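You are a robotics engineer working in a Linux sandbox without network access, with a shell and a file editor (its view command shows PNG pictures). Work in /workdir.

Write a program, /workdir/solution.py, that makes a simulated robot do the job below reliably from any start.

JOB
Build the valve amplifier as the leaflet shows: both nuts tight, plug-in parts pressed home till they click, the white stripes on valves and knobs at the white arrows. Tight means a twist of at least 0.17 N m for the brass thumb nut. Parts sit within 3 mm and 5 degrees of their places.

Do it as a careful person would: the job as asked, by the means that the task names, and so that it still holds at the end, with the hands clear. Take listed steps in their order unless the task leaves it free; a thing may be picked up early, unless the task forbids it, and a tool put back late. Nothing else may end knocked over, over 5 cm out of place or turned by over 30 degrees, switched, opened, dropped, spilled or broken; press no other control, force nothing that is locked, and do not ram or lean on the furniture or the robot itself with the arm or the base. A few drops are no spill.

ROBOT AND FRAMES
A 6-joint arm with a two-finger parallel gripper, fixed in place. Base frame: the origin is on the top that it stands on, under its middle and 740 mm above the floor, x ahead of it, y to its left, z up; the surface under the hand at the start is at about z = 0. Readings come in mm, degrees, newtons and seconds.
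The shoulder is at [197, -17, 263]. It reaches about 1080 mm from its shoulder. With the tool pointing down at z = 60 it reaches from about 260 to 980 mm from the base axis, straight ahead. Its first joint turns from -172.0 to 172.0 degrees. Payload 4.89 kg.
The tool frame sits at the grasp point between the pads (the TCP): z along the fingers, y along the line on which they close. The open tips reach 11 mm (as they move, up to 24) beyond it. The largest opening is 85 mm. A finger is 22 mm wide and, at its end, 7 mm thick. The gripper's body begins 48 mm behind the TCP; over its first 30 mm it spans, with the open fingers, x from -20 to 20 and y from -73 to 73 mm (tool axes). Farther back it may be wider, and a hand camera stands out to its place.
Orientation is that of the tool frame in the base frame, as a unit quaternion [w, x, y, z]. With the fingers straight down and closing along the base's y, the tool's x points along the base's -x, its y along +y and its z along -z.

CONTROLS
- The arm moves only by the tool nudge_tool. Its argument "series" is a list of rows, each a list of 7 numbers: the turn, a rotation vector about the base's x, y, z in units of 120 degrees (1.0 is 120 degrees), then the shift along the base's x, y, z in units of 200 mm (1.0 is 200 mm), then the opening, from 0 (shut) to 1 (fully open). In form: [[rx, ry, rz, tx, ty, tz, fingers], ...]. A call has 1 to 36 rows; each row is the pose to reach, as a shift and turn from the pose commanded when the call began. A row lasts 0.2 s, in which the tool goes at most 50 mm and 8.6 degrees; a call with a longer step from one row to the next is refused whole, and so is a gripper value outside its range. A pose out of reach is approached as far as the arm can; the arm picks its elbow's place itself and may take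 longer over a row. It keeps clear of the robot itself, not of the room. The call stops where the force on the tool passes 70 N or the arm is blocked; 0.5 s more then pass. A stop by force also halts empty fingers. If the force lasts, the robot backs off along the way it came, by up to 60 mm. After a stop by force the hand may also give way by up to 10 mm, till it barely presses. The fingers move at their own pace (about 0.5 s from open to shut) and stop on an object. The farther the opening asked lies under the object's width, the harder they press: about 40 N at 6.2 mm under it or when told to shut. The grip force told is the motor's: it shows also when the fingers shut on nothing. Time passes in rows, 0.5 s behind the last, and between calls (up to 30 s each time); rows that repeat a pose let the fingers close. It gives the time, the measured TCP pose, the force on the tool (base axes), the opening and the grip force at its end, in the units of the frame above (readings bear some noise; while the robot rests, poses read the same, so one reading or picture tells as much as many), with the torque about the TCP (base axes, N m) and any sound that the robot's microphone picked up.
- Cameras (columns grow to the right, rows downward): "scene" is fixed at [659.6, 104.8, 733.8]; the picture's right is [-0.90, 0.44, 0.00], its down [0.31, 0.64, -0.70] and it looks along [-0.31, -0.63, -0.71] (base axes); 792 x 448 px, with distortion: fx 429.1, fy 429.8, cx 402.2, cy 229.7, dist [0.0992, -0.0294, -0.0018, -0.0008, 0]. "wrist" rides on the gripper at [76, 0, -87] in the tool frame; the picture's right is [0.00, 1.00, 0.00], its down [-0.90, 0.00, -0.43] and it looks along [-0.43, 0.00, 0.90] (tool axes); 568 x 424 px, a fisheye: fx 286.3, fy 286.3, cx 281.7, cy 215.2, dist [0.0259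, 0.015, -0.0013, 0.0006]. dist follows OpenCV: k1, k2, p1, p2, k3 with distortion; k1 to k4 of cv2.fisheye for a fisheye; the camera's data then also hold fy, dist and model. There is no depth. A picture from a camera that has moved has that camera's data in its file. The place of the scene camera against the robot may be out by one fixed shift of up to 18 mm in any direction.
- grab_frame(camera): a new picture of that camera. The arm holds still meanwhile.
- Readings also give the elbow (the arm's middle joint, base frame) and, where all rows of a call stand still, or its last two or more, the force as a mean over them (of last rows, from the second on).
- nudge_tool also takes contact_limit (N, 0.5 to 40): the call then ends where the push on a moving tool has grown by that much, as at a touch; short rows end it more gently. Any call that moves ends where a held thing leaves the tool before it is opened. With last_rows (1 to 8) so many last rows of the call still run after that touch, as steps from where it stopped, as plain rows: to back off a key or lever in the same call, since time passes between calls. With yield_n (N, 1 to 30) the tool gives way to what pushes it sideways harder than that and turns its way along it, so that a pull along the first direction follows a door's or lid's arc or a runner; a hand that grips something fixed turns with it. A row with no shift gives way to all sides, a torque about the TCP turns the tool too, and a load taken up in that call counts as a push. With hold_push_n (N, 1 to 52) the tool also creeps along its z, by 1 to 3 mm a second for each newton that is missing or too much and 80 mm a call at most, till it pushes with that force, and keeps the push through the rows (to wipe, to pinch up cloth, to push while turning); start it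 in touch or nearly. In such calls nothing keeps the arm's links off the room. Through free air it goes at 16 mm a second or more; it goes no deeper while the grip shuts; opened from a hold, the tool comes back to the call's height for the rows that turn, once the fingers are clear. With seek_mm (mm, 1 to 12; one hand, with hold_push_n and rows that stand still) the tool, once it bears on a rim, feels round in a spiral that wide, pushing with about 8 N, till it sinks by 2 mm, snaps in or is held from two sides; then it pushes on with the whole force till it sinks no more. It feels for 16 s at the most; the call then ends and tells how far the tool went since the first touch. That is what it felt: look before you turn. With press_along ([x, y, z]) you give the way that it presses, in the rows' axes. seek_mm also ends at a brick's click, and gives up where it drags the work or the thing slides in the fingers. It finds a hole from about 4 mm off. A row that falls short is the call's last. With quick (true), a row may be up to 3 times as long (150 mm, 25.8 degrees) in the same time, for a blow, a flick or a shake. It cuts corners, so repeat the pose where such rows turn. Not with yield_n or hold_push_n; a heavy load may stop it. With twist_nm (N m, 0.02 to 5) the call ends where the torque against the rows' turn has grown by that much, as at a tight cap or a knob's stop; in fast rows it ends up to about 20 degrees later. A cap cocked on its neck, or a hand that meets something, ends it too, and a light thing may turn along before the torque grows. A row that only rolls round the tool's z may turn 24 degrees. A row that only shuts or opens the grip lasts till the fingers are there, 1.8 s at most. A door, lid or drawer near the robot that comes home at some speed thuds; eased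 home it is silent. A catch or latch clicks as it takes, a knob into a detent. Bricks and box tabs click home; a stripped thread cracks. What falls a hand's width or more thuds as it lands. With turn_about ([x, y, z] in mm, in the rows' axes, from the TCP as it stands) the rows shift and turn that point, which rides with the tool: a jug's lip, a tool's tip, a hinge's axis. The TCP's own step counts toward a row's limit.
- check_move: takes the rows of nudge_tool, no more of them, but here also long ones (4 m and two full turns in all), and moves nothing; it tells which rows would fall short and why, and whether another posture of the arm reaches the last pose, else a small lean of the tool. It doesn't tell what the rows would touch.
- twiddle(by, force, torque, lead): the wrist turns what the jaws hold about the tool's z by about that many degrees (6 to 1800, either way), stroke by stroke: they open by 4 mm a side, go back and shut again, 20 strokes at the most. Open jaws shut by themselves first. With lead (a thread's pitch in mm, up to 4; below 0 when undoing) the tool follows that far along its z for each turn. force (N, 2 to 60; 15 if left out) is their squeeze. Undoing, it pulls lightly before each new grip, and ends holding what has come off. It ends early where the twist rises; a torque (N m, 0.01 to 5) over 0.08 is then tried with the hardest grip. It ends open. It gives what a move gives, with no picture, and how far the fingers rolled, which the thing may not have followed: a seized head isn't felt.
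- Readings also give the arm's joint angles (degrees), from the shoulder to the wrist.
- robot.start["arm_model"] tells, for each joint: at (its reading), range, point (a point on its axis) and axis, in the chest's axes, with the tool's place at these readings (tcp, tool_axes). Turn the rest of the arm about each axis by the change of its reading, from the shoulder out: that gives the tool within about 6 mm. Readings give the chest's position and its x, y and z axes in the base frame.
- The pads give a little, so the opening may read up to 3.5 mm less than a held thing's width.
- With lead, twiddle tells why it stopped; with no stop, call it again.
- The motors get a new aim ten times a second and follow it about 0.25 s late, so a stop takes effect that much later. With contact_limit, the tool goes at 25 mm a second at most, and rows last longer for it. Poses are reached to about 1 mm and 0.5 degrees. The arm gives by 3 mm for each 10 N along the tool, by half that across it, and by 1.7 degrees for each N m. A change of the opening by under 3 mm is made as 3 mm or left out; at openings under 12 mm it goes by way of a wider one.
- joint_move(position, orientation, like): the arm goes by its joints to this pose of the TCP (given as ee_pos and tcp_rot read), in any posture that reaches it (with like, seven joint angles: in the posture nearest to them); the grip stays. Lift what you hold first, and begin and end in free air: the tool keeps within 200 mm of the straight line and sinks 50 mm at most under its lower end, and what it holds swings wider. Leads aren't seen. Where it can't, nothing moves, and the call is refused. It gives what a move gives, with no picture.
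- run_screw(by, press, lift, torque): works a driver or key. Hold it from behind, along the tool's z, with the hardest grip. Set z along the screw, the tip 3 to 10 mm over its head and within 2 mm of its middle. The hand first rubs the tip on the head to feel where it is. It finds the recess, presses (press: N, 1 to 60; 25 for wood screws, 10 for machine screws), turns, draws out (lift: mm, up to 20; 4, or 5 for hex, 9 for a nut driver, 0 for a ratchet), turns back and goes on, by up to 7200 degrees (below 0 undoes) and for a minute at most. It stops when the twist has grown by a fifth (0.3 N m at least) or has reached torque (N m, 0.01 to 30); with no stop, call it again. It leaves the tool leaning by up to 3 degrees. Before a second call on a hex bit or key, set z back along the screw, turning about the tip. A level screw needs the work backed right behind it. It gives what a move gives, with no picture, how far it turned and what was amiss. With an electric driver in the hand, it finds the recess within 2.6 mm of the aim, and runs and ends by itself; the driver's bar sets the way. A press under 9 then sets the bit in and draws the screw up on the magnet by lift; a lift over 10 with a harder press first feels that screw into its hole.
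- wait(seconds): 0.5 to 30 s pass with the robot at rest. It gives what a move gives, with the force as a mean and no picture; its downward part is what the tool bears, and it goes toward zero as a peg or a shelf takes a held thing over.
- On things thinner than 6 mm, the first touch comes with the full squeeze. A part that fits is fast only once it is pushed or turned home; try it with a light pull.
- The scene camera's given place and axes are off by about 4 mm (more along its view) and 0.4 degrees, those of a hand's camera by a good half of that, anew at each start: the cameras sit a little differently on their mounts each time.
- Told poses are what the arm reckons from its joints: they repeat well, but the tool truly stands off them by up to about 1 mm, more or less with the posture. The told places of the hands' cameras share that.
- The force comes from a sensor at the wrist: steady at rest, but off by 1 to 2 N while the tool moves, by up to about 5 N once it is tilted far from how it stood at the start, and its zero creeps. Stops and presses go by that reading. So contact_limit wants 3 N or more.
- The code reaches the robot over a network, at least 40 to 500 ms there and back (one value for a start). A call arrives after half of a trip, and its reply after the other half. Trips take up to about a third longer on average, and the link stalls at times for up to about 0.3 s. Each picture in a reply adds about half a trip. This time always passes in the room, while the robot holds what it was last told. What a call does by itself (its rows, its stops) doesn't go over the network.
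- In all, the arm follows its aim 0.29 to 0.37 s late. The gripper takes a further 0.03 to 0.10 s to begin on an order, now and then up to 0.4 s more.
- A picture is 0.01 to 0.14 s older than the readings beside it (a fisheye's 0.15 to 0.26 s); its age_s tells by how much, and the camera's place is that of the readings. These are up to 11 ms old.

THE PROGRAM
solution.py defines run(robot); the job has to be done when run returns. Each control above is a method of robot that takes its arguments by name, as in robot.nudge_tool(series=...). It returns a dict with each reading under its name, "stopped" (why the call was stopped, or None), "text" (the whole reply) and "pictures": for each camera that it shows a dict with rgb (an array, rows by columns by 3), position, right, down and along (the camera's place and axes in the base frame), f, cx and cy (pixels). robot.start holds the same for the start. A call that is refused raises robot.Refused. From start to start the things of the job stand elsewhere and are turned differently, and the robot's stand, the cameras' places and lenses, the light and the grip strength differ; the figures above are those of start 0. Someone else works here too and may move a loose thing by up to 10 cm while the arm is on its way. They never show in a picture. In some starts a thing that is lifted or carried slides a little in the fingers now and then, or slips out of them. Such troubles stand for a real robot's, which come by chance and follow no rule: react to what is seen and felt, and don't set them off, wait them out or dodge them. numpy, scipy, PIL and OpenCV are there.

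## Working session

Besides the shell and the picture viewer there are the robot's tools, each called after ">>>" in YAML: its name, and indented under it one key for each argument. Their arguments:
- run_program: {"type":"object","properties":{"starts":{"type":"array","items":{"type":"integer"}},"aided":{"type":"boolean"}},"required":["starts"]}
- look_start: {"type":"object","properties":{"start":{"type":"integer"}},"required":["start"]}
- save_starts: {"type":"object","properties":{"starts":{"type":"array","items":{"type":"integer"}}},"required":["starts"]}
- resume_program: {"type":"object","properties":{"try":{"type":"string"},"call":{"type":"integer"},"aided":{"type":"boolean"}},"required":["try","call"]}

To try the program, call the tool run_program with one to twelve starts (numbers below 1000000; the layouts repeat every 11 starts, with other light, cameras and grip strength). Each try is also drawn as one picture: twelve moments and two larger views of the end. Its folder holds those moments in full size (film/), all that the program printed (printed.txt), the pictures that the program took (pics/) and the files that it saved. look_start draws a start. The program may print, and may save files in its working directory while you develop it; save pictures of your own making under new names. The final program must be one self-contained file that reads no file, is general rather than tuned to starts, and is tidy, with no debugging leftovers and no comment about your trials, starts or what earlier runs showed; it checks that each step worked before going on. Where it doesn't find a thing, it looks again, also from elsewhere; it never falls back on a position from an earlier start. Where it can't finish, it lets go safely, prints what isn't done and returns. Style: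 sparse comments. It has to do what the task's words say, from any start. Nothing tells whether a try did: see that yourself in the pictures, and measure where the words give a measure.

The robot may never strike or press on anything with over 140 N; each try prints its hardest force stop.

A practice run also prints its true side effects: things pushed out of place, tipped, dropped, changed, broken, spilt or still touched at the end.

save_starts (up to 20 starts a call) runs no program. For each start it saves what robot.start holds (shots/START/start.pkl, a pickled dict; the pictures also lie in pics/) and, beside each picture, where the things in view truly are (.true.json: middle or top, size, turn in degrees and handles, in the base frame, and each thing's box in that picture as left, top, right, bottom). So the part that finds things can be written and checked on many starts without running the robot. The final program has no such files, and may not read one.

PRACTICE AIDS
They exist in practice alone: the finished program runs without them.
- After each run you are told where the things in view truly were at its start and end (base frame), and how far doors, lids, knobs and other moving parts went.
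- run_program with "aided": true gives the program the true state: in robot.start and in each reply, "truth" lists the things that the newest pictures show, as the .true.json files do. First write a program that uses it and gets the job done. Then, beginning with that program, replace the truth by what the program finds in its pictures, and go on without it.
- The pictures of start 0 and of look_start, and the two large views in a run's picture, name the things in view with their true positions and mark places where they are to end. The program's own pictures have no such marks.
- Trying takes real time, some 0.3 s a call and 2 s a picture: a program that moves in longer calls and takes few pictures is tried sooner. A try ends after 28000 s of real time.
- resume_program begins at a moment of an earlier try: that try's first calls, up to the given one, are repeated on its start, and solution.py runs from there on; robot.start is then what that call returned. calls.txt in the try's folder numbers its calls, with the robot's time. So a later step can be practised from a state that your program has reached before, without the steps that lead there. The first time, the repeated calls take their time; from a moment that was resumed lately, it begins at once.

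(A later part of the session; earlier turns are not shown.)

```bash
cd /workdir && cat src/i_find.py src/j_measure.py
```

```text
# ---------------------------------------------------------------- finding parts

class Part:
    def __init__(self, kind, foot, axis=Z, score=0.0, stripe=None):
        self.kind, self.foot, self.axis, self.score = kind, np.array(foot, float), np.array(axis, float), score
        self.stripe, self.awkward = stripe, False

    def moved(self, by):
        return Part(self.kind, by.world(self.foot), by.R @ self.axis, self.score, None if self.stripe is None else by.R @ self.stripe)

    def reversed(self):
        return Part(self.kind, self.foot + self.axis * self.kind.length, -self.axis, self.score)

    @property
    def middle(self):
        return self.foot + self.axis * self.kind.length / 2

    @property
    def upright(self):
        return self.axis[2] > 0.99999

    @property
    def level(self):
        return abs(self.axis[2]) > 0.99999

    @property
    def frame(self):
        """Its x points to the stripe; without one it lies in the upright plane through the axis."""
        side = self.stripe if self.stripe is not None else X if abs(self.axis[2]) > 0.997 else Z
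        y = unit(np.cross(self.axis, side))
        return Frame(self.foot, np.stack([np.cross(y, self.axis), y, self.axis], -1))

    def solids(self):
        kind = self.kind
        return [Drum(self.frame, r, low, kind.length if i == len(kind.drums) - 1 else high) for i, (r, low, high, _) in enumerate(kind.drums)]


class Sight:
    """A view weighed against what should lie behind the parts in it."""

    def __init__(self, view, bench):
        self.view, self.eye, self.tone, self.odds = view, view.eye.p, tones(view) - bench.tone, {}
        self.logs = np.log(view.smooth + 25)
        rows, cols = view.free.shape
        rays = view.rays(np.stack(np.meshgrid(np.arange(0.5, cols, 2), np.arange(0.5, rows, 2)), -1))
        to_table = np.where(rays[..., 2] < -0.05, -self.eye[2] / np.minimum(rays[..., 2], -0.05), 9000)
        hits = np.array([to_table] + [block.hit_by(self.eye, rays) for block in bench.blocks()])
        points = self.eye + rays * hits.min(0)[..., None]
        table = (hits.argmin(0) == 0) & (bench.inland(points) > 0)
        dark, foam = hits.argmin(0) == 2, np.zeros_like(table)
        if bench.foam:
            dark |= hits.argmin(0) == len(hits) - 1
            foam = (hits.argmin(0) == len(hits) - 1) & (points[..., 2] > 19.9) & (norm(points[..., None, :] - bench.foam.world(NESTS)).min(-1) > 11)

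        def full(image):
            return cv2.resize(np.float32(image), (cols, rows), interpolation=cv2.INTER_NEAREST)

        self.depth = cv2.dilate(full(hits.min(0)), None)
        like = {paint: likeness(self.tone, paint) for paint in (TABLE, SHADE, FOAM, BLACK, GLASS, STEEL, RUST, WHITE)}
        table, foam, dark = [cv2.erode(full(mask), np.ones((7, 7))) > 0 for mask in (table, foam, dark)]
        self.ground = np.select([table, foam, dark], [np.maximum(like[TABLE], like[SHADE]), like[FOAM], np.maximum(like[FOAM], like[BLACK])],
                                np.max(list(like.values()), 0))
        self.plain = np.float32(table | dark)
        self.open = view.free

    def favours(self, paint):
        if paint not in self.odds:
            like = likeness(self.tone, paint)
            if paint in (STEEL, BRASS):
                like = np.maximum(like, np.where(self.tone[..., 0] > 0.08, likeness(self.tone, WHITE), -99))
            self.odds[paint] = np.clip(like - np.maximum(self.ground, 2.5), -3, 3).astype(np.float32)
        return self.odds[paint]

    def claim(self, parts):
        """Leaves out what these parts cover."""
        self.open = self.view.free.copy()
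        ring = heading(np.arange(0, 360, 30.0))
        for part in parts:
            for solid in part.solids():
                rims = [(solid.radius + 1) * ring + (solid.middle + end * solid.half) * Z for end in (-1, 1)]
                points = solid.frame.world(np.concatenate(rims))
                if (self.view.eye.local(points)[:, 2] > 10).all():
                    cv2.fillConvexPoly(self.open, cv2.convexHull(np.int32(np.round(self.view.project(points)))), 0)

    def shows(self, points, pixels):
        return sample(self.open, pixels) * (norm(points - self.eye) < sample(self.depth, pixels) + 6)


def match(kind, feet, axes, sights, samples=96, edges=True):
    """How well parts at these poses explain the colours and the edges in the pictures."""
    if kind.skin is None:
        kind.prepare()
    sums = np.zeros((4, len(feet)))
    middles = feet + axes * kind.length / 2
    for sight in sights:
        view = sight.view
        centre = view.project(middles)
        i = np.nonzero((np.abs(centre - view.K[:2, 2]) < view.K[:2, 2] + 15).all(-1))[0]
        if not len(i):
            continue
        weight = np.minimum(300 / norm(middles[i] - sight.eye), 1.5) ** 2
        frames, eyes, index = facing(kind, feet[i], axes[i], sight.eye)
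        if samples:
            points, paints = frames.world(kind.skin[0][index, :samples]), kind.skin[1][index, :samples]
            pixels = view.project(points)
            shown = sight.shows(points, pixels)
            odds = sum((paints == paint) * sample(sight.favours(paint), pixels) for paint in np.unique(paints))
            sums[:2, i] += weight * [(odds * shown).mean(1), (shown * (0.4 + 0.6 * sample(sight.plain, pixels))).mean(1)]
        if edges:
            points, tangents, _ = kind.outline(eyes)
            points, ahead = frames.world(points), frames.world(points + 0.1 * tangents)
            pixels = view.project(points)
            shown = sight.shows(points, pixels) * kind.shown[index] / kind.shown[index].sum(1, keepdims=True)
            along = 0.8 * unit(view.project(ahead) - pixels)
            across, lengthwise = [norm(sample(sight.logs, pixels + d) - sample(sight.logs, pixels - d)) for d in (along[..., ::-1] * [1, -1], along)]
            sums[2:, i] += weight * [(np.log((across + 0.06) / (0.7 * lengthwise + 0.06)) * shown).sum(1), shown.sum(1)]
    return sums[0] / (sums[1] + 0.15), sums[2] / (sums[3] + 0.15)


def rating(part, sights):
    colour, edge = match(part.kind, part.foot[None], part.axis[None], sights)
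    return colour[0] + 3 * edge[0]


def climb(rate, starts, spreads, rounds, tries):
    """Random hill climbing from several starts at once; `rate` scores rows of parameters."""
    rng, best = np.random.default_rng(0), np.array(starts, float)
    for k in range(rounds):
        steps = rng.standard_normal((len(best), tries // 2, best.shape[1])) * spreads * 0.72 ** k
        trials = best[:, None] + np.concatenate([steps, -steps, 0 * steps[:, :1]], 1)
        scores = rate(trials.reshape(-1, best.shape[1])).reshape(len(best), -1)
        order = np.argsort(-scores, 1)[:, :3]
        best = np.einsum('k,nkd->nd', [0.6, 0.25, 0.15], np.take_along_axis(trials, order[..., None], 1))
    return best, rate(best)


def unsupported(kind, feet, axes, bench):
    """How far parts at these poses float above what could bear them, or sink into it."""
    lying = np.sqrt(np.maximum(1 - axes[:, 2] ** 2, 0))
    gaps = [feet[:, 2] + axes[:, 2] * z - r * lying for r, low, high, _ in kind.drums for z in (low, high)]
    if kind.domed:
        gaps.append(feet[:, 2] + axes[:, 2] * kind.drums[-1][2] - kind.drums[-1][0])
    radius = min(kind.drums[-1][0], kind.length / 2)
    core = feet + axes * np.linspace(radius, kind.length - radius, 4)[:, None, None]
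    gaps += [block.distance(core).min(0) - radius for block in bench.blocks()]
    return np.abs(np.min(gaps, 0))


def refine(parts, bench, sights, spread, free, rounds=8):
    """Fits parts of one kind to the pictures: sliding them level, or with all their freedom."""
    kind = parts[0].kind

    def posed(rows):
        axes = unit(rows[:, 3:] / kind.length * 2)
        return rows[:, :3] - axes * kind.length / 2, axes

    def rate(rows):
        colour, edge = match(kind, *posed(rows), sights, 48)
        return colour + 3 * edge - (0.15 * np.maximum(unsupported(kind, *posed(rows), bench) - 2, 0) if free else 0)

    spreads = spread * (np.array([1, 1, 1, 1.2, 1.2, 1.2]) if free else np.array([1, 1, 0, 0, 0, 0]))
    rows, scores = climb(rate, [np.r_[part.middle, part.axis * kind.length / 2] for part in parts], spreads, rounds, 36 if free else 14)
    return [Part(kind, foot, axis, score) for foot, axis, score in zip(*posed(rows), scores)]


def rests(kind, bench, toppled):
    """The ways in which a part may rest: tilt, height of its middle, and the cells where it may."""
    cells, half = bench.cells, kind.length / 2
    over_chassis = chassis_box(bench.chassis).distance(cells + 30 * Z) < 0
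    foam = bench.foam_box().distance(cells + 10 * Z) if bench.foam else np.full(cells.shape[:2], 999)
    table = (bench.margin > 0) & ~over_chassis & (foam > 0) & bench.in_reach(cells) & (PEDESTAL.distance(cells) > 0)
    ways = [(0, half, table)] + [(0, half + 20, foam < 0)] * (not kind.domed)
    if toppled:
        ways += [(90, kind.radius - 1, table), (90, kind.radius + 19, foam < 0)]
        if not kind.domed and kind not in TWO_WAY:
            ways += [(180, half, table), (180, half + 20, foam < 0)]
        if kind.length > 2 * kind.radius:
            near = (foam < 0) | table & ((foam < 50) | (chassis_box(bench.chassis).distance(cells + 30 * Z) < 50))
            ways += [(t, half * np.cos(np.radians(t)) + 0.6 * kind.radius * np.sin(np.radians(t)), near) for t in (45, 70)]
    return ways


def leaders(scores, points, count):
    """The indices of the best scores, with no more than a sixth of them from one patch of the table."""
    order = np.argsort(-scores)
    patches = np.round(points[order, :2] / 60) @ [1, 1000]
    grouped, rank = np.argsort(patches, kind='stable'), np.zeros(len(order), int)
    rank[grouped] = np.arange(len(order)) - np.searchsorted(patches[grouped], patches[grouped])
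    return order[rank < count // 6][:count]


def search(kind, bench, sights, near=None, within=0, toppled=False):
    """The likeliest poses of a part of that kind, best first."""
    paints = [drum[3] for drum in kind.drums if drum[3] != OPEN] + [paint for _, paint in kind.face if paint == STEEL]
    hints = [np.float32(np.max([sight.favours(paint) for paint in paints], 0) > 0.3) * sight.open for sight in sights]
    area = np.ones(bench.margin.shape, bool) if near is None else norm(bench.cells[..., :2] - near[:2]) < within
    middles, axes = [], []
    if kind.nest and bench.foam:
        middles.append(bench.foam.world(NESTS) + (kind.nest - 20 + kind.length / 2) * Z)
        middles[0] = middles[0][np.ones(6, bool) if near is None else norm(middles[0][:, :2] - near[:2]) < within]
        axes.append(np.tile(Z, (len(middles[0]), 1)))
    for tilt, height, allowed in rests(kind, bench, toppled):
        share, allowed = np.zeros(area.shape, np.float32), allowed & area
        if allowed.any():
            share[allowed] = mean_over([sight.view for sight in sights], hints, bench.cells[allowed] + height * Z)[0]
        if kind is RING:
            share = cv2.dilate(share, np.ones((7, 7)))
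        allowed = allowed & (share > (0.35 if tilt % 180 else 0.3))
        spots = bench.cells[allowed][leaders(share[allowed], bench.cells[allowed], 900)] + height * Z
        ways = turn(Z, np.arange(0, 360, 15.0)) @ turn(Y, float(tilt)) @ Z if tilt % 180 else [Z * (1 - tilt / 90)]
        middles.append(np.repeat(spots, len(ways), 0))
        axes.append(np.tile(ways, (len(spots), 1)))
    middles, axes = np.concatenate(middles), np.concatenate(axes)
    for samples in (10, 48):
        if not len(middles):
            return []
        scores = match(kind, middles - axes * kind.length / 2, axes, sights, samples, edges=samples > 10)
        order = leaders(scores[0] + 1.5 * scores[1] + 0.3 * (np.abs(axes[:, 2]) > 0.99), middles, 2400)
        middles, axes = middles[order], axes[order]
    seeds = []
    for middle, axis in zip(middles, axes):
        if len(seeds) < 8 and all(norm(middle - seed.middle) > 20 or axis @ seed.axis < 0.6 for seed in seeds):
            seeds.append(Part(kind, middle - axis * kind.length / 2, axis))
    found = []
    for free in (False, True):
        group = [seed for seed in seeds if seed.level != free]
        found += refine(group, bench, sights, 3, free) if group else []
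    return sorted(found, key=oddness)


def oddness(part):
    """Ranks poses: a tilted one has to fit the pictures better than a level one, and a nearly level one far better."""
    return -part.score + 0.1 * (part.axis[2] < 0) + (not part.level) * (0.4 + 0.5 * (abs(part.axis[2]) > 0.9))


def tell_apart(part, sights):
    """The rectifier and a power valve differ only in their bases and lengths."""
    if part.kind not in (RECTIFIER, POWER):
        return part
    return max([Part(kind, part.foot, part.axis, part.score, part.stripe) for kind in (RECTIFIER, POWER)], key=lambda twin: rating(twin, sights))


def take_stock(bench, sights, kinds, near=None, within=0):
    """Adds the parts of these kinds that the bench still lacks; among many kinds, the standing ones first."""
    for toppled, kind in [(False, kind) for kind in kinds if len(kinds) > 1] + [(True, kind) for kind in kinds]:
        while bench.lacks(kind):
            for sight in sights:
                sight.claim(bench.parts + bench.fitted)
            found = search(kind, bench, sights, near, within, toppled or kind.domed)
            found = [tell_apart(part, sights) for part in found if part.score > LIKELY]
            found = [part for part in found if bench.lacks(part.kind)
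                     and not any(part.kind is ghost.kind and norm(part.middle - ghost.middle) < 12 for ghost in bench.ghosts)]
            if not found:
                break
            bench.parts.append(found[0])


BY_PLAINNESS = [TRANSFORMER, CAPACITOR, FUSE, NUT, RING, RECTIFIER, POWER, KNOB, PLATE, DRIVER]
LIKELY = 2.4


# ---------------------------------------------------------------- measuring a part

SLIDE, TUMBLE = np.array([5.0, 5, 0, 0, 0, 0]), np.array([5, 5, 3, 5, 5, 5])


def trace(part, views, spreads, reaches, axes=np.eye(3)):
    """Fits a part to its edges; `spreads` tell how far it may shift along and tip about the axes. Also gives the share that fits."""
    kind, state = part.kind, np.zeros(6)
    pivot = part.foot + part.axis * min(kind.tips + 8, kind.length)

    def motion(state):
        R = Rotation.from_rotvec(axes @ (state * spreads)[3:], degrees=True).as_matrix()
        return Frame(pivot + axes @ (state * spreads)[:3] - R @ pivot, R)

    def misfit(state):
        by = motion(state)
        errors = np.concatenate([dot(view.project(by.world(p)) - pixels, normals) for view, p, pixels, normals in edges]) / scale
        return np.r_[np.sign(errors) * np.sqrt(np.log1p(errors ** 2)), 2 * state]

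    for reach in reaches:
        by, edges, total, scale = motion(state), [], 1, 0.2 + 0.15 * reach
        now = part.moved(by)
        for view in views:
            frames, eyes, _ = facing(kind, now.foot[None], now.axis[None], view.eye.p)
            points, tangents, shown = [column[0] for column in kind.outline(eyes, 48)]
            shown = shown & ~kind.hidden(points, eyes[0])
            points = frames[0].world(points[shown])
            pixels, normals, found = find_edges(view, points, tangents[shown] @ frames.R[0].T, reach)
            total += (sample(view.free, pixels) > 0.99).sum()
            edges.append((view, by.local(points[found]), pixels[found], normals[found]))
        fit = least_squares(misfit, state, max_nfev=15)
        state = fit.x
    return part.moved(motion(state)), (np.abs(fit.fun[:-6]) < 1).sum() / total


def stripe_in(part, view):
    """How plainly this view shows the white stripe, and its direction."""
    frame, angles = part.frame, np.arange(0, 360, 1.0)
    ring, white, ridges = heading(angles) @ frame.R.T, np.log(view.smooth.min(-1) + 15), []
    for radius, height in part.kind.stripe:
        points = np.array([frame.p + height * frame.axis + radius * (turn(frame.axis, k * 200 / radius) @ ring.T).T for k in (0, -1, 1)])
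        levels = sample(white, view.project(points))
        ridges.append((levels[0] - levels[1:].max(0)) * (levels.min(0) > 0))
    sight = unit(view.eye.p - frame.p - 20 * frame.axis)
    if part.kind.domed:
        plain = np.clip((ring @ unit(sight - frame.axis * (sight @ frame.axis)) - 0.3) / 0.5, 0, 1) * (between(sight, frame.axis) > 24)
    else:
        plain = sight @ frame.axis > 0.15
    strength = np.min(ridges, 0) * plain
    level = np.mean(ridges, 0) * (np.abs(wrap(angles - strength.argmax())) < 14)
    way = unit(np.maximum(level - 0.3 * level.max(), 0) @ ring)
    return strength.max(), way if part.kind.domed else stripe_run(part, view, way)


def stripe_run(part, view, way):
    """The direction of a stripe on a flat top, by a line through its middle."""
    radii, offsets = np.arange(3, 12.1, 0.5), np.arange(-3, 3.01, 0.1)
    for _ in range(2):
        across = np.cross(part.axis, way)
        points = part.foot + part.kind.length * part.axis + radii[:, None, None] * way + offsets[:, None] * across
        levels = sample(view.smooth.min(-1), view.project(points))
        weights = np.maximum(levels - (levels.max(1) + np.percentile(levels, 25, 1))[:, None] / 2, 0)
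        way = unit(way + across * np.polyfit(radii, weights @ offsets / (weights.sum(1) + 1e-6), 1)[0])
    return way


def find_stripe(part, views, faintest=0.22):
    """The direction of the white stripe, or None; in each view it is taken from the middle that this view shows."""
    seen = [stripe_in(trace(part, [view], SLIDE / 3, (2, 1.5))[0], view) for view in views]
    strength, best = max(seen, key=lambda entry: entry[0])
    return unit(sum(weight ** 2 * way for weight, way in seen if weight > 0.15 and between(way, best) < 10)) if strength > faintest else None


def top_evidence(part, views):
    """From -1 to 1: whether the face taken for its top looks like one. A knob's bears the stripe; a nut's is plain."""
    views = [view for view in views if unit(view.eye.p - part.middle) @ part.axis > 0.25]
    if not views or part.kind not in (KNOB, NUT):
        return 0.0
    if part.kind is KNOB:
        return np.clip(max(stripe_in(part, view)[0] for view in views) / 0.15 - 1, -1, 1)
    face = part.frame.world(NUT.length * Z + np.arange(5.5, 9.6)[:, None, None] * heading(np.arange(0, 360, 12.0)))
    levels = [np.log(sample(view.smooth, view.project(face)).mean(-1) + 25) for view in views]
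    log('   busy', [np.percentile(np.abs(np.diff(level, axis=0)), 90).round(3) for level in levels])  #dbg
    return np.clip(2 - max(np.percentile(np.abs(np.diff(level, axis=0)), 90) for level in levels) / 0.03, -1, 1)


def reconsider(part, bench, sights):
    """The pose that close views show, among all those that a part at about this place may have."""
    part = tell_apart(refine([part], bench, sights, 2.5, not part.level)[0], sights)
    kind, views = part.kind, [sight.view for sight in sights]
    found = search(kind, bench, sights, part.middle, 25, True) + refine([part], bench, sights, 1.5, True)
    level = sorted([rival for rival in [part, *found] if rival.level], key=oddness)[:1]
    tilted = sorted([rival for rival in found if abs(rival.axis[2]) < 0.985], key=oddness)[:1]
    rivals = level + tilted
    if kind not in TWO_WAY:
        rivals += [refine([rival.reversed()], bench, sights, 2, not rival.level)[0] for rival in rivals if not (kind.domed and rival.level)]

    def judged(rival):
        rival, share = trace(rival, views, SLIDE if rival.level else TUMBLE, (3, 1.5))
        rival.score, floating = rating(rival, sights), unsupported(kind, rival.foot[None], rival.axis[None], bench)[0]
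        doubt = 0.2 * max(floating - 2, 0) * (not rival.level) - top_evidence(rival, views)
        log('   rival', rival.axis, rival.score, share, doubt, oddness(rival) - 4 * share + doubt)  #dbg
        return oddness(rival) - 4 * share + doubt, rival

    part = min(map(judged, rivals), key=lambda entry: entry[0])[1] if rivals else part
    return part.reversed() if kind in TWO_WAY and part.axis[2] < 0 else part


def trace_held(held, view):
    """The held part in the tool frame as the view shows it: slid down, or else a little off to the side, and perhaps turned."""
    part, across = held.moved(view.tool), view.tool.R[:, 1]
    axes = np.stack([np.cross(across, Z), across, Z], -1)
    fits = [trace(part.moved(Frame(-drop * Z)), [view], np.array([0.01, 1, 3, 0.1, 1, 0.01]), (4, 2, 1.5), axes) for drop in (0, 3, 6, 9)]
    slid, _ = max(fits, key=lambda fit: fit[1] + 0.08 * (fit is fits[0]))
    if (part.middle - slid.middle)[2] > 1.6:
        part.foot += (slid.middle - part.middle) * Z
    else:
        part.foot += (trace(part, [view], np.array([1, 1, 0.01, 0.01, 0.01, 0.01]), (3, 1.5), axes)[0].middle - part.middle) / 2
    stripe = None if part.stripe is None else find_stripe(part, [view], 0.35)
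    if stripe is not None and between(stripe, part.stripe) < 35:
        part.stripe = stripe
    return part.moved(view.tool.inverse())
```

```bash
cd /workdir && cat src/k_plan.py dev/z_dev.py dev/x_turn.py dev/lib.py; cat /tmp/a7.py /tmp/b0.py /tmp/b2.py
```

```text
# ---------------------------------------------------------------- planning

SPINS = np.arange(0, 360, 15.0)


def below(height):
    return Box(Frame([0, 0, 0]), (-3000, -3000, -500), (3000, 3000, height))


def around(obstacles, point, reach=330):
    """The obstacles that matter to a hand near this point, without those that stand right under or over it."""
    return [thing for thing in obstacles if not isinstance(thing, Drum) or 4 < norm((thing.frame.p - point)[:2]) < reach]


def load_balls(held):
    kind = held.kind
    radius = min(kind.radius, kind.length / 2)
    ring = (kind.radius - radius) * heading(np.arange(0, 360, 60.0)) if kind.radius > radius else np.zeros((1, 3))
    points = (np.linspace(radius, kind.length - radius, 4)[:, None, None] * Z + ring).reshape(-1, 3)
    return np.c_[held.frame.world(points), np.full(len(points), radius + 2)]


def lifted(tool, height, load=None):
    """The tool pose straight above, with the hand and its load at that height or higher."""
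    balls = hand_balls(25) if load is None else np.vstack([hand_balls(25), load])
    lowest = (tool.world(balls[:, :3])[..., 2] - balls[:, 3]).min(-1)
    return tool.shifted(np.maximum(height - lowest, 0)[..., None] * Z)


def survey_poses(chassis, count, obstacles, done):
    """Tool poses that see the most of the table that earlier views have seen the least of."""
    x, y = grid(np.arange(-780, 781, 40), np.arange(-780, 781, 40))
    cells = chassis.p + np.c_[x, y, 0 * x]
    cells = cells[(np.hypot(x, y) < (760 if done else 640)) & Bench.in_reach(cells) & (PEDESTAL.distance(cells) > 0)]

    def sees(eyes):
        c = (cells - eyes.p[..., None, :]) @ eyes.R
        up, side = np.degrees(np.arctan2(-c[..., 1], c[..., 2])), np.degrees(np.arctan2(c[..., 0], np.hypot(c[..., 1], c[..., 2])))
        return ((up < 38) & (np.abs(side) < 47) & ((up > -7) | (up > -30) & (np.abs(side) < 15))) * np.minimum(430 / norm(c), 1.2) ** 1.5

    worth = np.interp(norm(cells - chassis.p), [350, 640], [1, 0.35]) * np.prod([1 - 0.5 * sees(view.eye) for view in done], 0)
    x, y, yaw = grid(np.arange(-480, 481, 60), np.arange(-480, 481, 60), [90, 135, 180, 225, 270])
    p = chassis.p + np.c_[x, y, 345 + 0 * x]
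    poses = Frame(p, downward(bearing(p - SHOULDER) + yaw))[np.hypot(x, y) < (500 if done else 370)]
    poses = poses[clearance(poses, 85, obstacles).min(0) > 15]
    good, chosen = sees(poses @ CAMERA), []
    for _ in range(count):
        chosen.append((good @ worth).argmax())
        worth = worth * (1 - 0.5 * good[chosen[-1]])
        good[norm((poses @ CAMERA).p - (poses @ CAMERA).p[chosen[-1]]) < 70] = 0
    return [poses[i] for i in chosen]


def viewpoint(arm, obstacles, target, slant, distance, earlier=()):
    """A tool pose that sees the target about so many degrees off the vertical, and from a new side."""
    yaw, pitch, far = grid(SPINS, [-40, -28, -16, -4, 10, 24], distance * np.array([1, 1.2, 1.5, 1.9]))
    poses = aimed(target, yaw, pitch, far)
    eyes = (poses @ CAMERA).p
    sight = unit(eyes - target)
    q = joints(poses)
    cost = (np.abs(between(sight, Z) - slant) / 8 + 5 * np.log(far / distance) + 9 * arm.shunned(poses)
            + norm((q - joints(arm.pose)) * [2, 1, 1, 1, 1, 1]) / 120)
    for view in earlier:
        cost = cost + 5 * np.maximum(1 - between(sight, unit(view.eye.p - target)) / (1.5 * slant + 15), 0)
    line = target + sight[:, None] * np.arange(25, 200, 9.0)[:, None]
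    obstacles = around(obstacles, target, 400)
    cost = cost + 6 * (np.min([thing.distance(line).min(-1) for thing in obstacles], 0) < 6)
    for group in np.array_split(np.argsort(cost), 8):
        room, ease, _ = clearance(poses[group], 85, obstacles + [below(TALLEST)])
        free = (room > 18) & (ease > 8)
        if free.any():
            return poses[group[free.argmax()]]
    raise Setback('no place to look from')


class Grasps:
    """Ways to hold a part across a given width, as tool poses in its frame.

    The fingers lean by `pitch` from the part's axis; their tips lie `aside` of that axis and at a `height` above the foot.
    `back` is how far the open hand withdraws, `tilt` how far from upright the part is to be let go.
    """

    def __init__(self, kind, width, gap, rows):
        self.kind, self.width, self.gap, self.opening, self.rows = kind, width, gap, width + gap, np.array(rows, float)
        self.spin, self.pitch, aside, height, self.tilt, self.cost = self.rows.T
        R, lean = downward(self.spin, self.pitch), np.radians(self.pitch)
        self.tools = Frame(aside[..., None] * heading(self.spin) + height[..., None] * Z - tip_reach(width) * R[..., 2], R)
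        self.back = (10 + np.maximum((kind.length - height) * np.cos(lean), -height * np.cos(lean))
                     + aside * np.sin(lean) + kind.radius * np.abs(np.sin(lean)))

    def __getitem__(self, i):
        return Grasps(self.kind, self.width, self.gap, self.rows[i])


def holds(kind, radius, pitch, tilt):
    """Places for the fingertips (aside, height) where the pads bite at that radius and the part can be set down; their cost."""
    aside, height = grid(np.arange(-15, 15.1, 1.0), np.arange(-12, kind.length + 12, 1 + kind.length // 40))
    sin, cos = np.sin(np.radians(pitch)), np.cos(np.radians(pitch))

    def inside(points, half, deepest):
        a, h = points[:, 0] - aside[:, None], points[:, 1] - height[:, None]
        return np.min([half - np.abs(a * cos + h * sin), h * cos - a * sin, deepest - h * cos + a * sin], 0)

    sides = np.array([(r, z) for r, low, high, _ in kind.drums for z in np.arange(low + 0.4, high, 0.8)])
    line, wider = sides[sides[:, 0] == radius] * [0, 1], sides[sides[:, 0] > radius][::2]
    bite, fouls = inside(line, 11, 30), np.zeros(len(aside), bool)
    for share in (-1, 0, 1) if len(wider) else ():
        fouls |= inside(np.c_[share * np.sqrt(wider[:, 0] ** 2 - radius ** 2), wider[:, 1]], 12, 45).max(1) > -1
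    fouls |= (inside(kind.corners, 26, 999) > 0).any(1, where=(kind.corners[:, 1] - height[:, None]) * cos > 60)
    up = np.array([-np.sign(pitch) * np.sin(np.radians(tilt)), np.cos(np.radians(tilt))])
    spare = np.c_[aside, height] @ up - 11 * abs(up @ [cos, sin]) - (kind.corners @ up).min()
    cost = (9 / np.clip(bite.max(1), 0.1, 8) + 8 / np.clip((bite > 0.5).sum(1), 1, 14) + np.maximum(2.5 - spare, 0) / 3
            + np.abs(line[bite.argmax(1), 1] - kind.balance) / 40)
    return np.c_[aside, height, cost][(bite.max(1) > 2.2) & (spare > 0.5) & ~fouls]


def loose_grasps(part, radius, gap, ways):
    """The firmest grasps that keep the fingertips off the ground, for each way (pitch, tilt, cost) and each side."""
    kind, up, rows = part.kind, part.frame.R.T @ Z, []
    rolls = np.arange(-37.5, 38, 7.5)
    spins = SPINS if part.level else np.r_[rolls, rolls + 180] + bearing(up)
    ground = kind.corners @ [norm(up[:2]), up[2]]
    for pitch, tilt, extra in ways:
        pads = holds(kind, radius, pitch, tilt)
        for spin, R in zip(spins, downward(spins, pitch)):
            slant = between(R[:, 2], -up)
            spare = (pads[:, :2] @ [heading(spin) @ up, up[2]] - 11 * abs(R[:, 0] @ up) - (radius + gap / 2 + 7) * abs(R[:, 1] @ up)
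                     - ground.min())
            cost = (pads[:, 2] + extra + np.maximum(3 - spare, 0) / 2 + max(slant - 45, 0) / 8 + 4 * abs(R[:, 1] @ up) + (13 - gap) / 3)
            zones = np.where((spare > 1.2) & (slant < 71), pads[:, 1] // 24 * (kind.length > 40), np.nan)
            for zone in np.unique(zones[np.isfinite(zones)]):
                i = np.where(zones == zone, cost, np.inf).argmin()
                rows.append((spin, pitch, *pads[i, :2], tilt, cost[i]))
    return Grasps(kind, 2 * radius, gap, np.reshape(rows, (-1, 6)))


def approach(tool, grasp, skyline):
    """The poses by which the open hand comes to a tool pose."""
    near = tool.shifted(-np.multiply(grasp.back, tool.axis.T).T)
    return [lifted(near, skyline), near, tool]


def effort(arm, tools, grasps, obstacles, skyline):
    """The cost of working at these tool poses: tight room and joints near their ends; infinite where the hand doesn't fit."""
    room, ease, lowest = clearance(tools, grasps.opening, obstacles)
    cost = np.where((room > 0.3) & (ease > -22) & (lowest > 0.4), 0.0, np.inf)
    i = np.nonzero(cost == 0)[0]
    if len(i):
        over, near, tools = [poses[i] for poses in approach(tools, grasps, skyline)]
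        path = [tools.shifted(9 * Z), tools.shifted(35 * Z), lifted(tools, skyline + 20), near, near.shifted(40 * Z), over]
        room, ease_above, _ = np.min([clearance(poses, grasps.opening, obstacles) for poses in path], 0)
        ease, roll = np.minimum(ease[i], ease_above), np.abs(joints(tools)[:, 5])
        tight = np.maximum(11 - room, 0) ** 2 / 9 + np.maximum(6 - ease, 0) / 4 + 4 * (ease < 1) + np.maximum(roll - 155, 0) / 8
        cost[i] = np.where((room > 1) & (ease > -22), tight + 6 * arm.shunned(tools) + roll / (40 if grasps.kind is NUT else 300), np.inf)
    return cost


def plan_direct(arm, bench, part, seat):
    """The cheapest way straight to the seat: cost, grasp, and the part's frame on the seat."""
    kind, best = part.kind, (np.inf, None, None)
    here, there = [around(bench.obstacles(part), point) for point in (part.middle, seat.p)]
    for pitch in (0,) if kind in (NUT, RING) else (0, 10, -10, 20, -20, 32, -32, 45, -45):
        aside, height = np.clip(pitch / 5, -6, 6) * np.cos(np.radians(pitch)), kind.tips + 11 * abs(np.sin(np.radians(pitch)))
        for gap in (13, 7):
            extra = abs(pitch) * (0.4 if kind.length < 30 else 0.15) + (13 - gap) / 3
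            if extra >= best[0]:
                continue
            grasps = Grasps(kind, kind.width, gap, [(spin, pitch, aside, height, 0, 0) for spin in SPINS])
            take = effort(arm, part.frame @ grasps.tools, grasps, here, bench.skyline(part.middle))
            put = effort(arm, seat @ grasps.tools, grasps, there, bench.skyline(seat.p))
            if kind.stripe:
                stripe_shown = np.cos(np.radians(SPINS)) * np.sin(np.radians(27 - 0.85 * pitch))
                take = put = (take + put + np.clip(40 * (0.48 - stripe_shown), 0, 9) * kind.domed) / 2
            if take.min() + put.min() + extra < best[0]:
                spun = Frame([0, 0, 0], turn(Z, SPINS[put.argmin()] - SPINS[take.argmin()]))
                best = (take.min() + put.min() + extra, grasps[take.argmin()], seat @ spun)
    return best


def free_spots(bench, part):
    """Open places on the table, in easy reach."""
    cells = bench.cells[::5, ::5].reshape(-1, 3)
    cells = cells[(bench.inland(cells) > 60) & (np.abs(norm((cells - SHOULDER)[:, :2]) - 630) < 200)]
    room = np.min([thing.distance(cells + 12 * Z) for thing in bench.obstacles(part)], 0)
    cost = (np.maximum(120 - room, 0) + np.maximum(170 - bench.inland(cells), 0) * 0.7 + norm(cells - bench.chassis.p) / 25
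            + np.abs(norm((cells - SHOULDER)[:, :2]) - 620) / 15 + 999 * (room < 55))
    spots = []
    for cell in cells[np.argsort(cost)]:
        if len(spots) < 5 and all(norm(cell - spot) > 90 for spot in spots):
            spots.append(cell)
    return spots


def plan_aside(arm, bench, part, grasp, spots):
    """Where to set down a part in this grasp: the cost and its frame there. It is laid only so that it can be stood up next."""
    kind, best = grasp.kind, (np.inf, None)
    R = turn(Z, SPINS) @ turn(Y, np.sign(grasp.pitch) * grasp.tilt) @ turn(Z, -grasp.spin)
    height = -(kind.corners @ heading(90 - grasp.tilt)[:2]).min()
    righting = Grasps(kind, grasp.width, 13, (0, -52, 0, kind.balance, 0, 0))
    for rank, spot in enumerate(spots):
        if rank < best[0]:
            places, obstacles = Frame(spot + height * Z - kind.length / 2 * R[..., 2] * [1, 1, 0], R), around(bench.obstacles(part), spot)
            put = effort(arm, places @ grasp.tools, grasp, obstacles, bench.skyline(spot)) + rank
            if grasp.tilt == 90:
                lying = Frame(places.p, turn(Z, bearing(places.axis)) @ np.array([Z, -Y, X]).T)
                put += np.minimum(effort(arm, lying @ righting.tools, righting, obstacles, bench.skyline(spot)), 15)
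                put += np.abs(wrap(bearing(places.axis) - bearing(spot - SHOULDER) - 90)) / 45
            best = min(best, (put.min(), places[put.argmin()]), key=lambda plan: plan[0])
    return best


def ways_down(part):
    """Pitch, tilt and cost of the ways to set a part down: on its foot, so that it falls on its foot, or else on its side."""
    kind, ways = part.kind, []
    for pitch in (0, 12, 22, 32, 42, 52, 62, 72, 82, 92, 102, 110, 116, 124, 132, 140, 148, 156):
        if pitch <= 72:
            ways.append((pitch, 0, pitch / 30 + max(pitch - 52, 0) / 10))
        if kind.length < 2 * kind.radius and 6 < pitch - 46 < kind.tipping - 8:
            ways.append((pitch, pitch - 46, 2 + pitch / 25))
        elif pitch > 52 and kind is not PLATE and not part.upright:
            ways.append((pitch, 90, 18 + max(pitch - 135, 0) / 6))
    return ways + [(-pitch, tilt, cost) for pitch, tilt, cost in ways if pitch]


def plan_staging(arm, bench, part, ways):
    """The cheapest way to bring a part to an open place."""
    kind, best, options = part.kind, (np.inf, None, None), []
    obstacles, spots = around(bench.obstacles(part), part.middle), free_spots(bench, part)
    for radius in {r for r, _, _, colour in kind.drums if r > 7.5 and colour != OPEN}:
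        for gap in (13, 7):
            grasps = loose_grasps(part, radius, gap, ways)
            take = grasps.cost + effort(arm, part.frame @ grasps.tools, grasps, obstacles, bench.skyline(part.middle))
            for pitch, tilt in set(zip(grasps.pitch, grasps.tilt)):
                i = np.where((grasps.pitch == pitch) & (grasps.tilt == tilt), take, np.inf).argmin()
                options.append((take[i], grasps[i]))
    for take, grasp in sorted(options, key=lambda option: option[0]):
        if take < best[0]:
            put, place = plan_aside(arm, bench, part, grasp, spots)
            best = min(best, (take + put, grasp, place), key=lambda plan: plan[0])
    return best




import json, traceback, time, pickle
np.set_printoptions(suppress=True, precision=2, linewidth=200)
DEV = dict(clock=0, truth=None, n=0, looks=[], calls=0)
def log(*a):
    print(f"{DEV['clock']:.0f}s #{DEV['calls']}", *[f'{x:.2f}' if isinstance(x, (float, np.floating)) else x for x in a], file=open('log.txt', 'a'))
def show(p):
    s = f"<{p.kind.name[:5]} {p.middle.round(1)} s{p.score:.1f}" + ('' if p.upright else f' ax{p.axis.round(2)}')
    T = [t for t in DEV['truth'] or [] if p.kind.name.split()[0][:5] in t['name'] and (p.kind is not TRANSFORMER or 'transf' in t['name'])]
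    if T:
        t = min(T, key=lambda t: norm(p.middle - t['centre'])); d = t['centre'] - p.middle
        if norm(d) < 25: s += f" T{d.round(1)}" + (f" y{t['yaw'] - 90:.0f}" if p.kind.stripe else '') + (f" t{t['tilt']}" if t['tilt'] else '')
    return s + '>'
class Spy:
    def __init__(s, r): s.r = r; s.start = r.start; s.Refused = r.Refused
    def __getattr__(s, n):
        def f(**k):
            d = getattr(s.r, n)(**k); DEV['calls'] += 1
            DEV['clock'] = d.get('clock', DEV['clock'])
            if n == 'grab_frame':
                DEV['truth'] = d.get('truth')
                DEV['looks'].append(dict(call=DEV['calls'], p=d.get('ee_pos'), q=d.get('tcp_rot'), o=d.get('opening'), truth=d.get('truth'), mount=View.mount.tolist(), last=DEV.get('last')))
            elif 'ee_pos' in d: DEV['last'] = (d['ee_pos'], d['tcp_rot'], d['opening'])
            if n == 'check_move' and 'would fall short' in d['text']: log('check:', d['text'][:200])
            if d.get('heard') and d['heard'] != 'snap': log('HEARD', d['heard'])
            return d
        return f
_run = run
def run(robot):
    DEV['truth'] = robot.start.get('truth')
    try: _run(Spy(robot))
    except Exception: log(traceback.format_exc()); print('CRASH')
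    json.dump(DEV['looks'], open('looks.json', 'w'), default=lambda x: np.asarray(x).tolist())
    log('END cpu', time.process_time())
def _run(robot):
    b = Builder(robot); b.get_bearings(); arm = b.arm
    real_let_go = b.let_go
    def stripe_now(tag, seat):
        v = arm.look(); p = Part(b.held.kind, seat.p); s = find_stripe(p, [v])
        T = [(t['centre'], t['yaw'], t['tilt']) for t in DEV['truth'] if norm(t['centre'] - p.middle) < 20 or 'chassis' in t['name']]
        log('   STRIPE', tag, None if s is None else wrap(bearing(s) - bearing(-b.bench.chassis.R[:, 1])), T, arm.force)
    for kind, i, off in ((KNOB, 0, 9.0), (POWER, 0, -9.0)):
        seat = b.bench.chassis @ Frame(kind.seats[i], turn(Z, -90.0 + off))
        def let_go():
            arm.relax(); stripe_now('snapped', seat)
            for k in range(2):
                by = Frame(seat.p) @ Frame([0, 0, 0], turn(Z, -off / 2)) @ Frame(-seat.p)
                goal = by @ arm.pose; way, twist = goal.p - arm.pose.p, rotvec(goal.R @ arm.pose.R.T)
                sh = np.minimum(np.arange(1, 7) / 4, 1)[:, None]
                r = arm.order('nudge_tool', series=np.c_[twist * sh / 120, way * sh / 200, 0 * sh].tolist(), twist_nm=0.4)
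                log('   turned', r['ft_torque'], arm.stopped, arm.heard); stripe_now('turned', seat)
            if robot.start['ee_pos'][0] < 135:
                for f in (6, 12, 20):
                    z = arm.pose.p[2]; arm.feel(arm.pose.shifted(14 * Z), f, 1.5); log('   pull', f, arm.pose.p[2] - z, arm.force, arm.stopped, arm.heard); stripe_now('pulled', seat)
                    if not arm.stopped: break
                    arm.relax()
            real_let_go()
        try:
            part = b.locate(kind); grasp, place, direct = b.plan(part, seat, 1); b.pick(part, grasp)
            b.let_go = let_go; b.insert(place); b.let_go = real_let_go
        except Setback as e:
            b.let_go = real_let_go; log('SETBACK', e); b.recover()
    b.stand_clear()
import pickle,glob,json,sys,time,os
for f in sorted(glob.glob('/workdir/src/[a-y]_*.py')): exec(compile(open(f).read(),f,'exec'))
np.set_printoptions(suppress=True,linewidth=200,precision=2)
sys.path.insert(0,'/workdir/dev')
from mont import mont
def shot(k): return pickle.load(open(f'/workdir/shots/{k}/start.pkl','rb'))
def truth(k):
    T=[]
    for f in glob.glob(f'/workdir/shots/*/pics/*.true.json'):
        if int(f.split('/')[3])%11==k%11:
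            for t in json.load(open(f))['things']:
                if not any(u['name']==t['name'] and norm(np.subtract(u['centre'],t['centre']))<8 for u in T): T.append(t)
    return T
def survey(k):
    f=sorted(glob.glob(f'/workdir/runs/01[01]_start{k}/survey.pkl'))[-1]; st,out=pickle.load(open(f,'rb'))
    T=[]
    for tr in [st['truth']]+[o[4] for o in out]:
        for t in tr:
            if not any(u['name']==t['name'] and norm(np.subtract(u['centre'],t['centre']))<8 for u in T): T.append(t)
    return st,[View(o[0],Frame(o[1],o[2]),o[3]) for o in out],T
def oldview(run,n):
    d=pickle.load(open(f'/workdir/runs/{run}/{n}.pkl','rb'))
    return View(d['pictures']['wrist'],Frame(*d['ee']) if 'ee' in d else None,d.get('opening',85))
def crop(v,P,mm,size=260,gamma=0.7):
    P=np.array(P,float); w=unit(P-v.eye.p); a=unit(np.cross(v.eye.R[:,1],w)); b=np.cross(w,a); t=np.linspace(-mm,mm,size)
    m=v.project(P+t[None,:,None]*a+t[:,None,None]*b).astype(np.float32)
    im=(255*(cv2.remap(v.rgb,m,None,cv2.INTER_CUBIC)/255)**gamma).astype(np.uint8)
    def to(Q):
        d=unit(np.asarray(Q)-v.eye.p); q=v.eye.p+d*(dot(P-v.eye.p,w)/(d@w))[...,None]-P
        return (np.stack([q@a,q@b],-1)/mm+1)*(size-1)/2
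    return im,to
KN={'ring t':TRANSFORMER,'clamp ':PLATE,'brass ':NUT,'fuse c':FUSE,'blue c':CAPACITOR,'rectif':RECTIFIER,'power ':POWER,'driver':DRIVER,'red da':RING,'black ':KNOB}
def chassis_of(k):
    p,R,m=pickle.load(open('/workdir/dev/chassis.pkl','rb'))[k]; View.mount=m; return Frame(p,R)
def unpack(t):
    rgb,p,R,K,dist,tp,tR,op=t
    return View(dict(rgb=rgb,position=p,right=R[:,0],down=R[:,1],along=R[:,2],f=K[0,0],fy=K[1,1],cx=K[0,2],cy=K[1,2],dist=dist,model='fisheye'),Frame(tp,tR),op)
def draw(v,p,mm=None,size=300,dots=True):
    k=p.kind; im,to=crop(v,p.middle,mm or np.hypot(k.length/2,k.radius)+4,size); fr,e,_=facing(k,p.foot[None],p.axis[None],v.eye.p); pts,_,sh=[c[0] for c in k.outline(e,48)]
    if dots:
        for q in to(fr[0].world(pts[sh&~k.hidden(pts,e[0])])): cv2.circle(im,np.int32(q*8).tolist(),6,(255,0,255),-1,cv2.LINE_AA,3)
    return im
def runview(run,call):
    L=json.load(open(f'/workdir/runs/{run}/looks.json')); l=min(L,key=lambda l:abs(l['call']-call))
    fs=sorted(glob.glob(f'/workdir/runs/{run}/pics/*_wrist.png'),key=lambda f:int(os.path.basename(f).split('_')[0]))[1:]
    f=fs[L.index(l)]; j=json.load(open(f[:-4]+'.json')); j['rgb']=cv2.imread(f)[...,::-1].copy()
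    p,q,o=l['last']; View.mount=np.array(l['mount'])
    v=View(j,Frame(p,Rotation.from_quat([*q[1:],q[0]]).as_matrix()),o); v.truth=l['truth']; v.file=f
    return v
exec(open('/workdir/dev/lib.py').read())
def log(*a): pass
for run in ('017_start3','017_start6','015_start10','017_start8','018_start0','018_start1','018_start11','018_start12'):
    L=json.load(open(f'runs/{run}/looks.json')); out=[]
    for l in L[20:]:
        if not l['truth'] or l['last'][2]>35: continue
        for t in l['truth']:
            kind=KN.get(t['name'][:6])
            if kind is POWER and t['tilt']<2 and norm(np.array(t['centre'])-l['last'][0])<50:
                v=runview(run,l['call']); p=Part(kind,np.array(t['centre'])-Z*kind.length/2)
                h=p.moved(v.tool.inverse()); y=h.foot[1]; h.foot[1]=0; q=h.moved(v.tool); q.axis=Z
                sight=unit(v.eye.p-p.foot-22*Z); az=wrap(t['yaw']-90-bearing(sight))
                s,w=stripe_in(q,v); q2=trace(q,[v],np.array([.5,.5,0,0,0,0]),(3,2,1.5))[0]; s2,w2=stripe_in(q2,v)
                if s>0.25: out.append(f"#{l['call']} az{az:.0f} {wrap(bearing(w)-t['yaw']+90):.1f}/{wrap(bearing(w2)-t['yaw']+90):.1f}({s:.1f})")
    print(run,*out)
exec(open('/workdir/dev/lib.py').read())
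def log(*a): pass
import types
N={q.name:q for q in STEPS}
def bench(k,parts=True):
    f=f'/tmp/B{k}.pkl'; F=chassis_of(k)
    if not os.path.exists(f):
        st,V,T=survey(k); B=Bench(F,V); take_stock(B,[Sight(v,B) for v in V],BY_PLAINNESS)
        d=dict(B.__dict__); d['parts']=[(p.kind.name,p.foot,p.axis) for p in B.parts]
        pickle.dump(d,open(f,'wb'))
    B=Bench.__new__(Bench); B.__dict__=pickle.load(open(f,'rb')); B.parts=[Part(N[n],f,a) for n,f,a in B.parts]
    return B
def fake_arm():
    a=Arm.__new__(Arm); a.failed=[]; a.asked=85; a.load=None; a.opening=85; return a
def advance(B,kind):
    for q in STEPS[:STEPS.index(kind)]:
        B.parts=[p for p in B.parts if p.kind is not q]; B.fitted+=[Part(q,B.chassis.world(s)) for s in q.seats]
def lying(kind,spot,yaw):
    ax=heading(float(yaw)); return Part(kind,spot+kind.radius*Z-ax*kind.length/2,ax)
exec(open('/tmp/b0.py').read())
arm=fake_arm()
for k in map(int,sys.argv[1:]):
    out=[]
    for kind in STEPS:
        if kind is PLATE: continue
        B=bench(k); advance(B,kind); cs=[]
        for spot in free_spots(B,None)[:2]:
            for rel in (75,105):
                p=lying(kind,spot,bearing(spot-SHOULDER)+rel)
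                cs.append(plan_staging(arm,B,p,[w for w in ways_down(p) if w[1]<90])[0])
        out.append(kind.name[:5]+' '+'/'.join(f'{c:.0f}' for c in cs))
    print(k,*out,flush=True)
```

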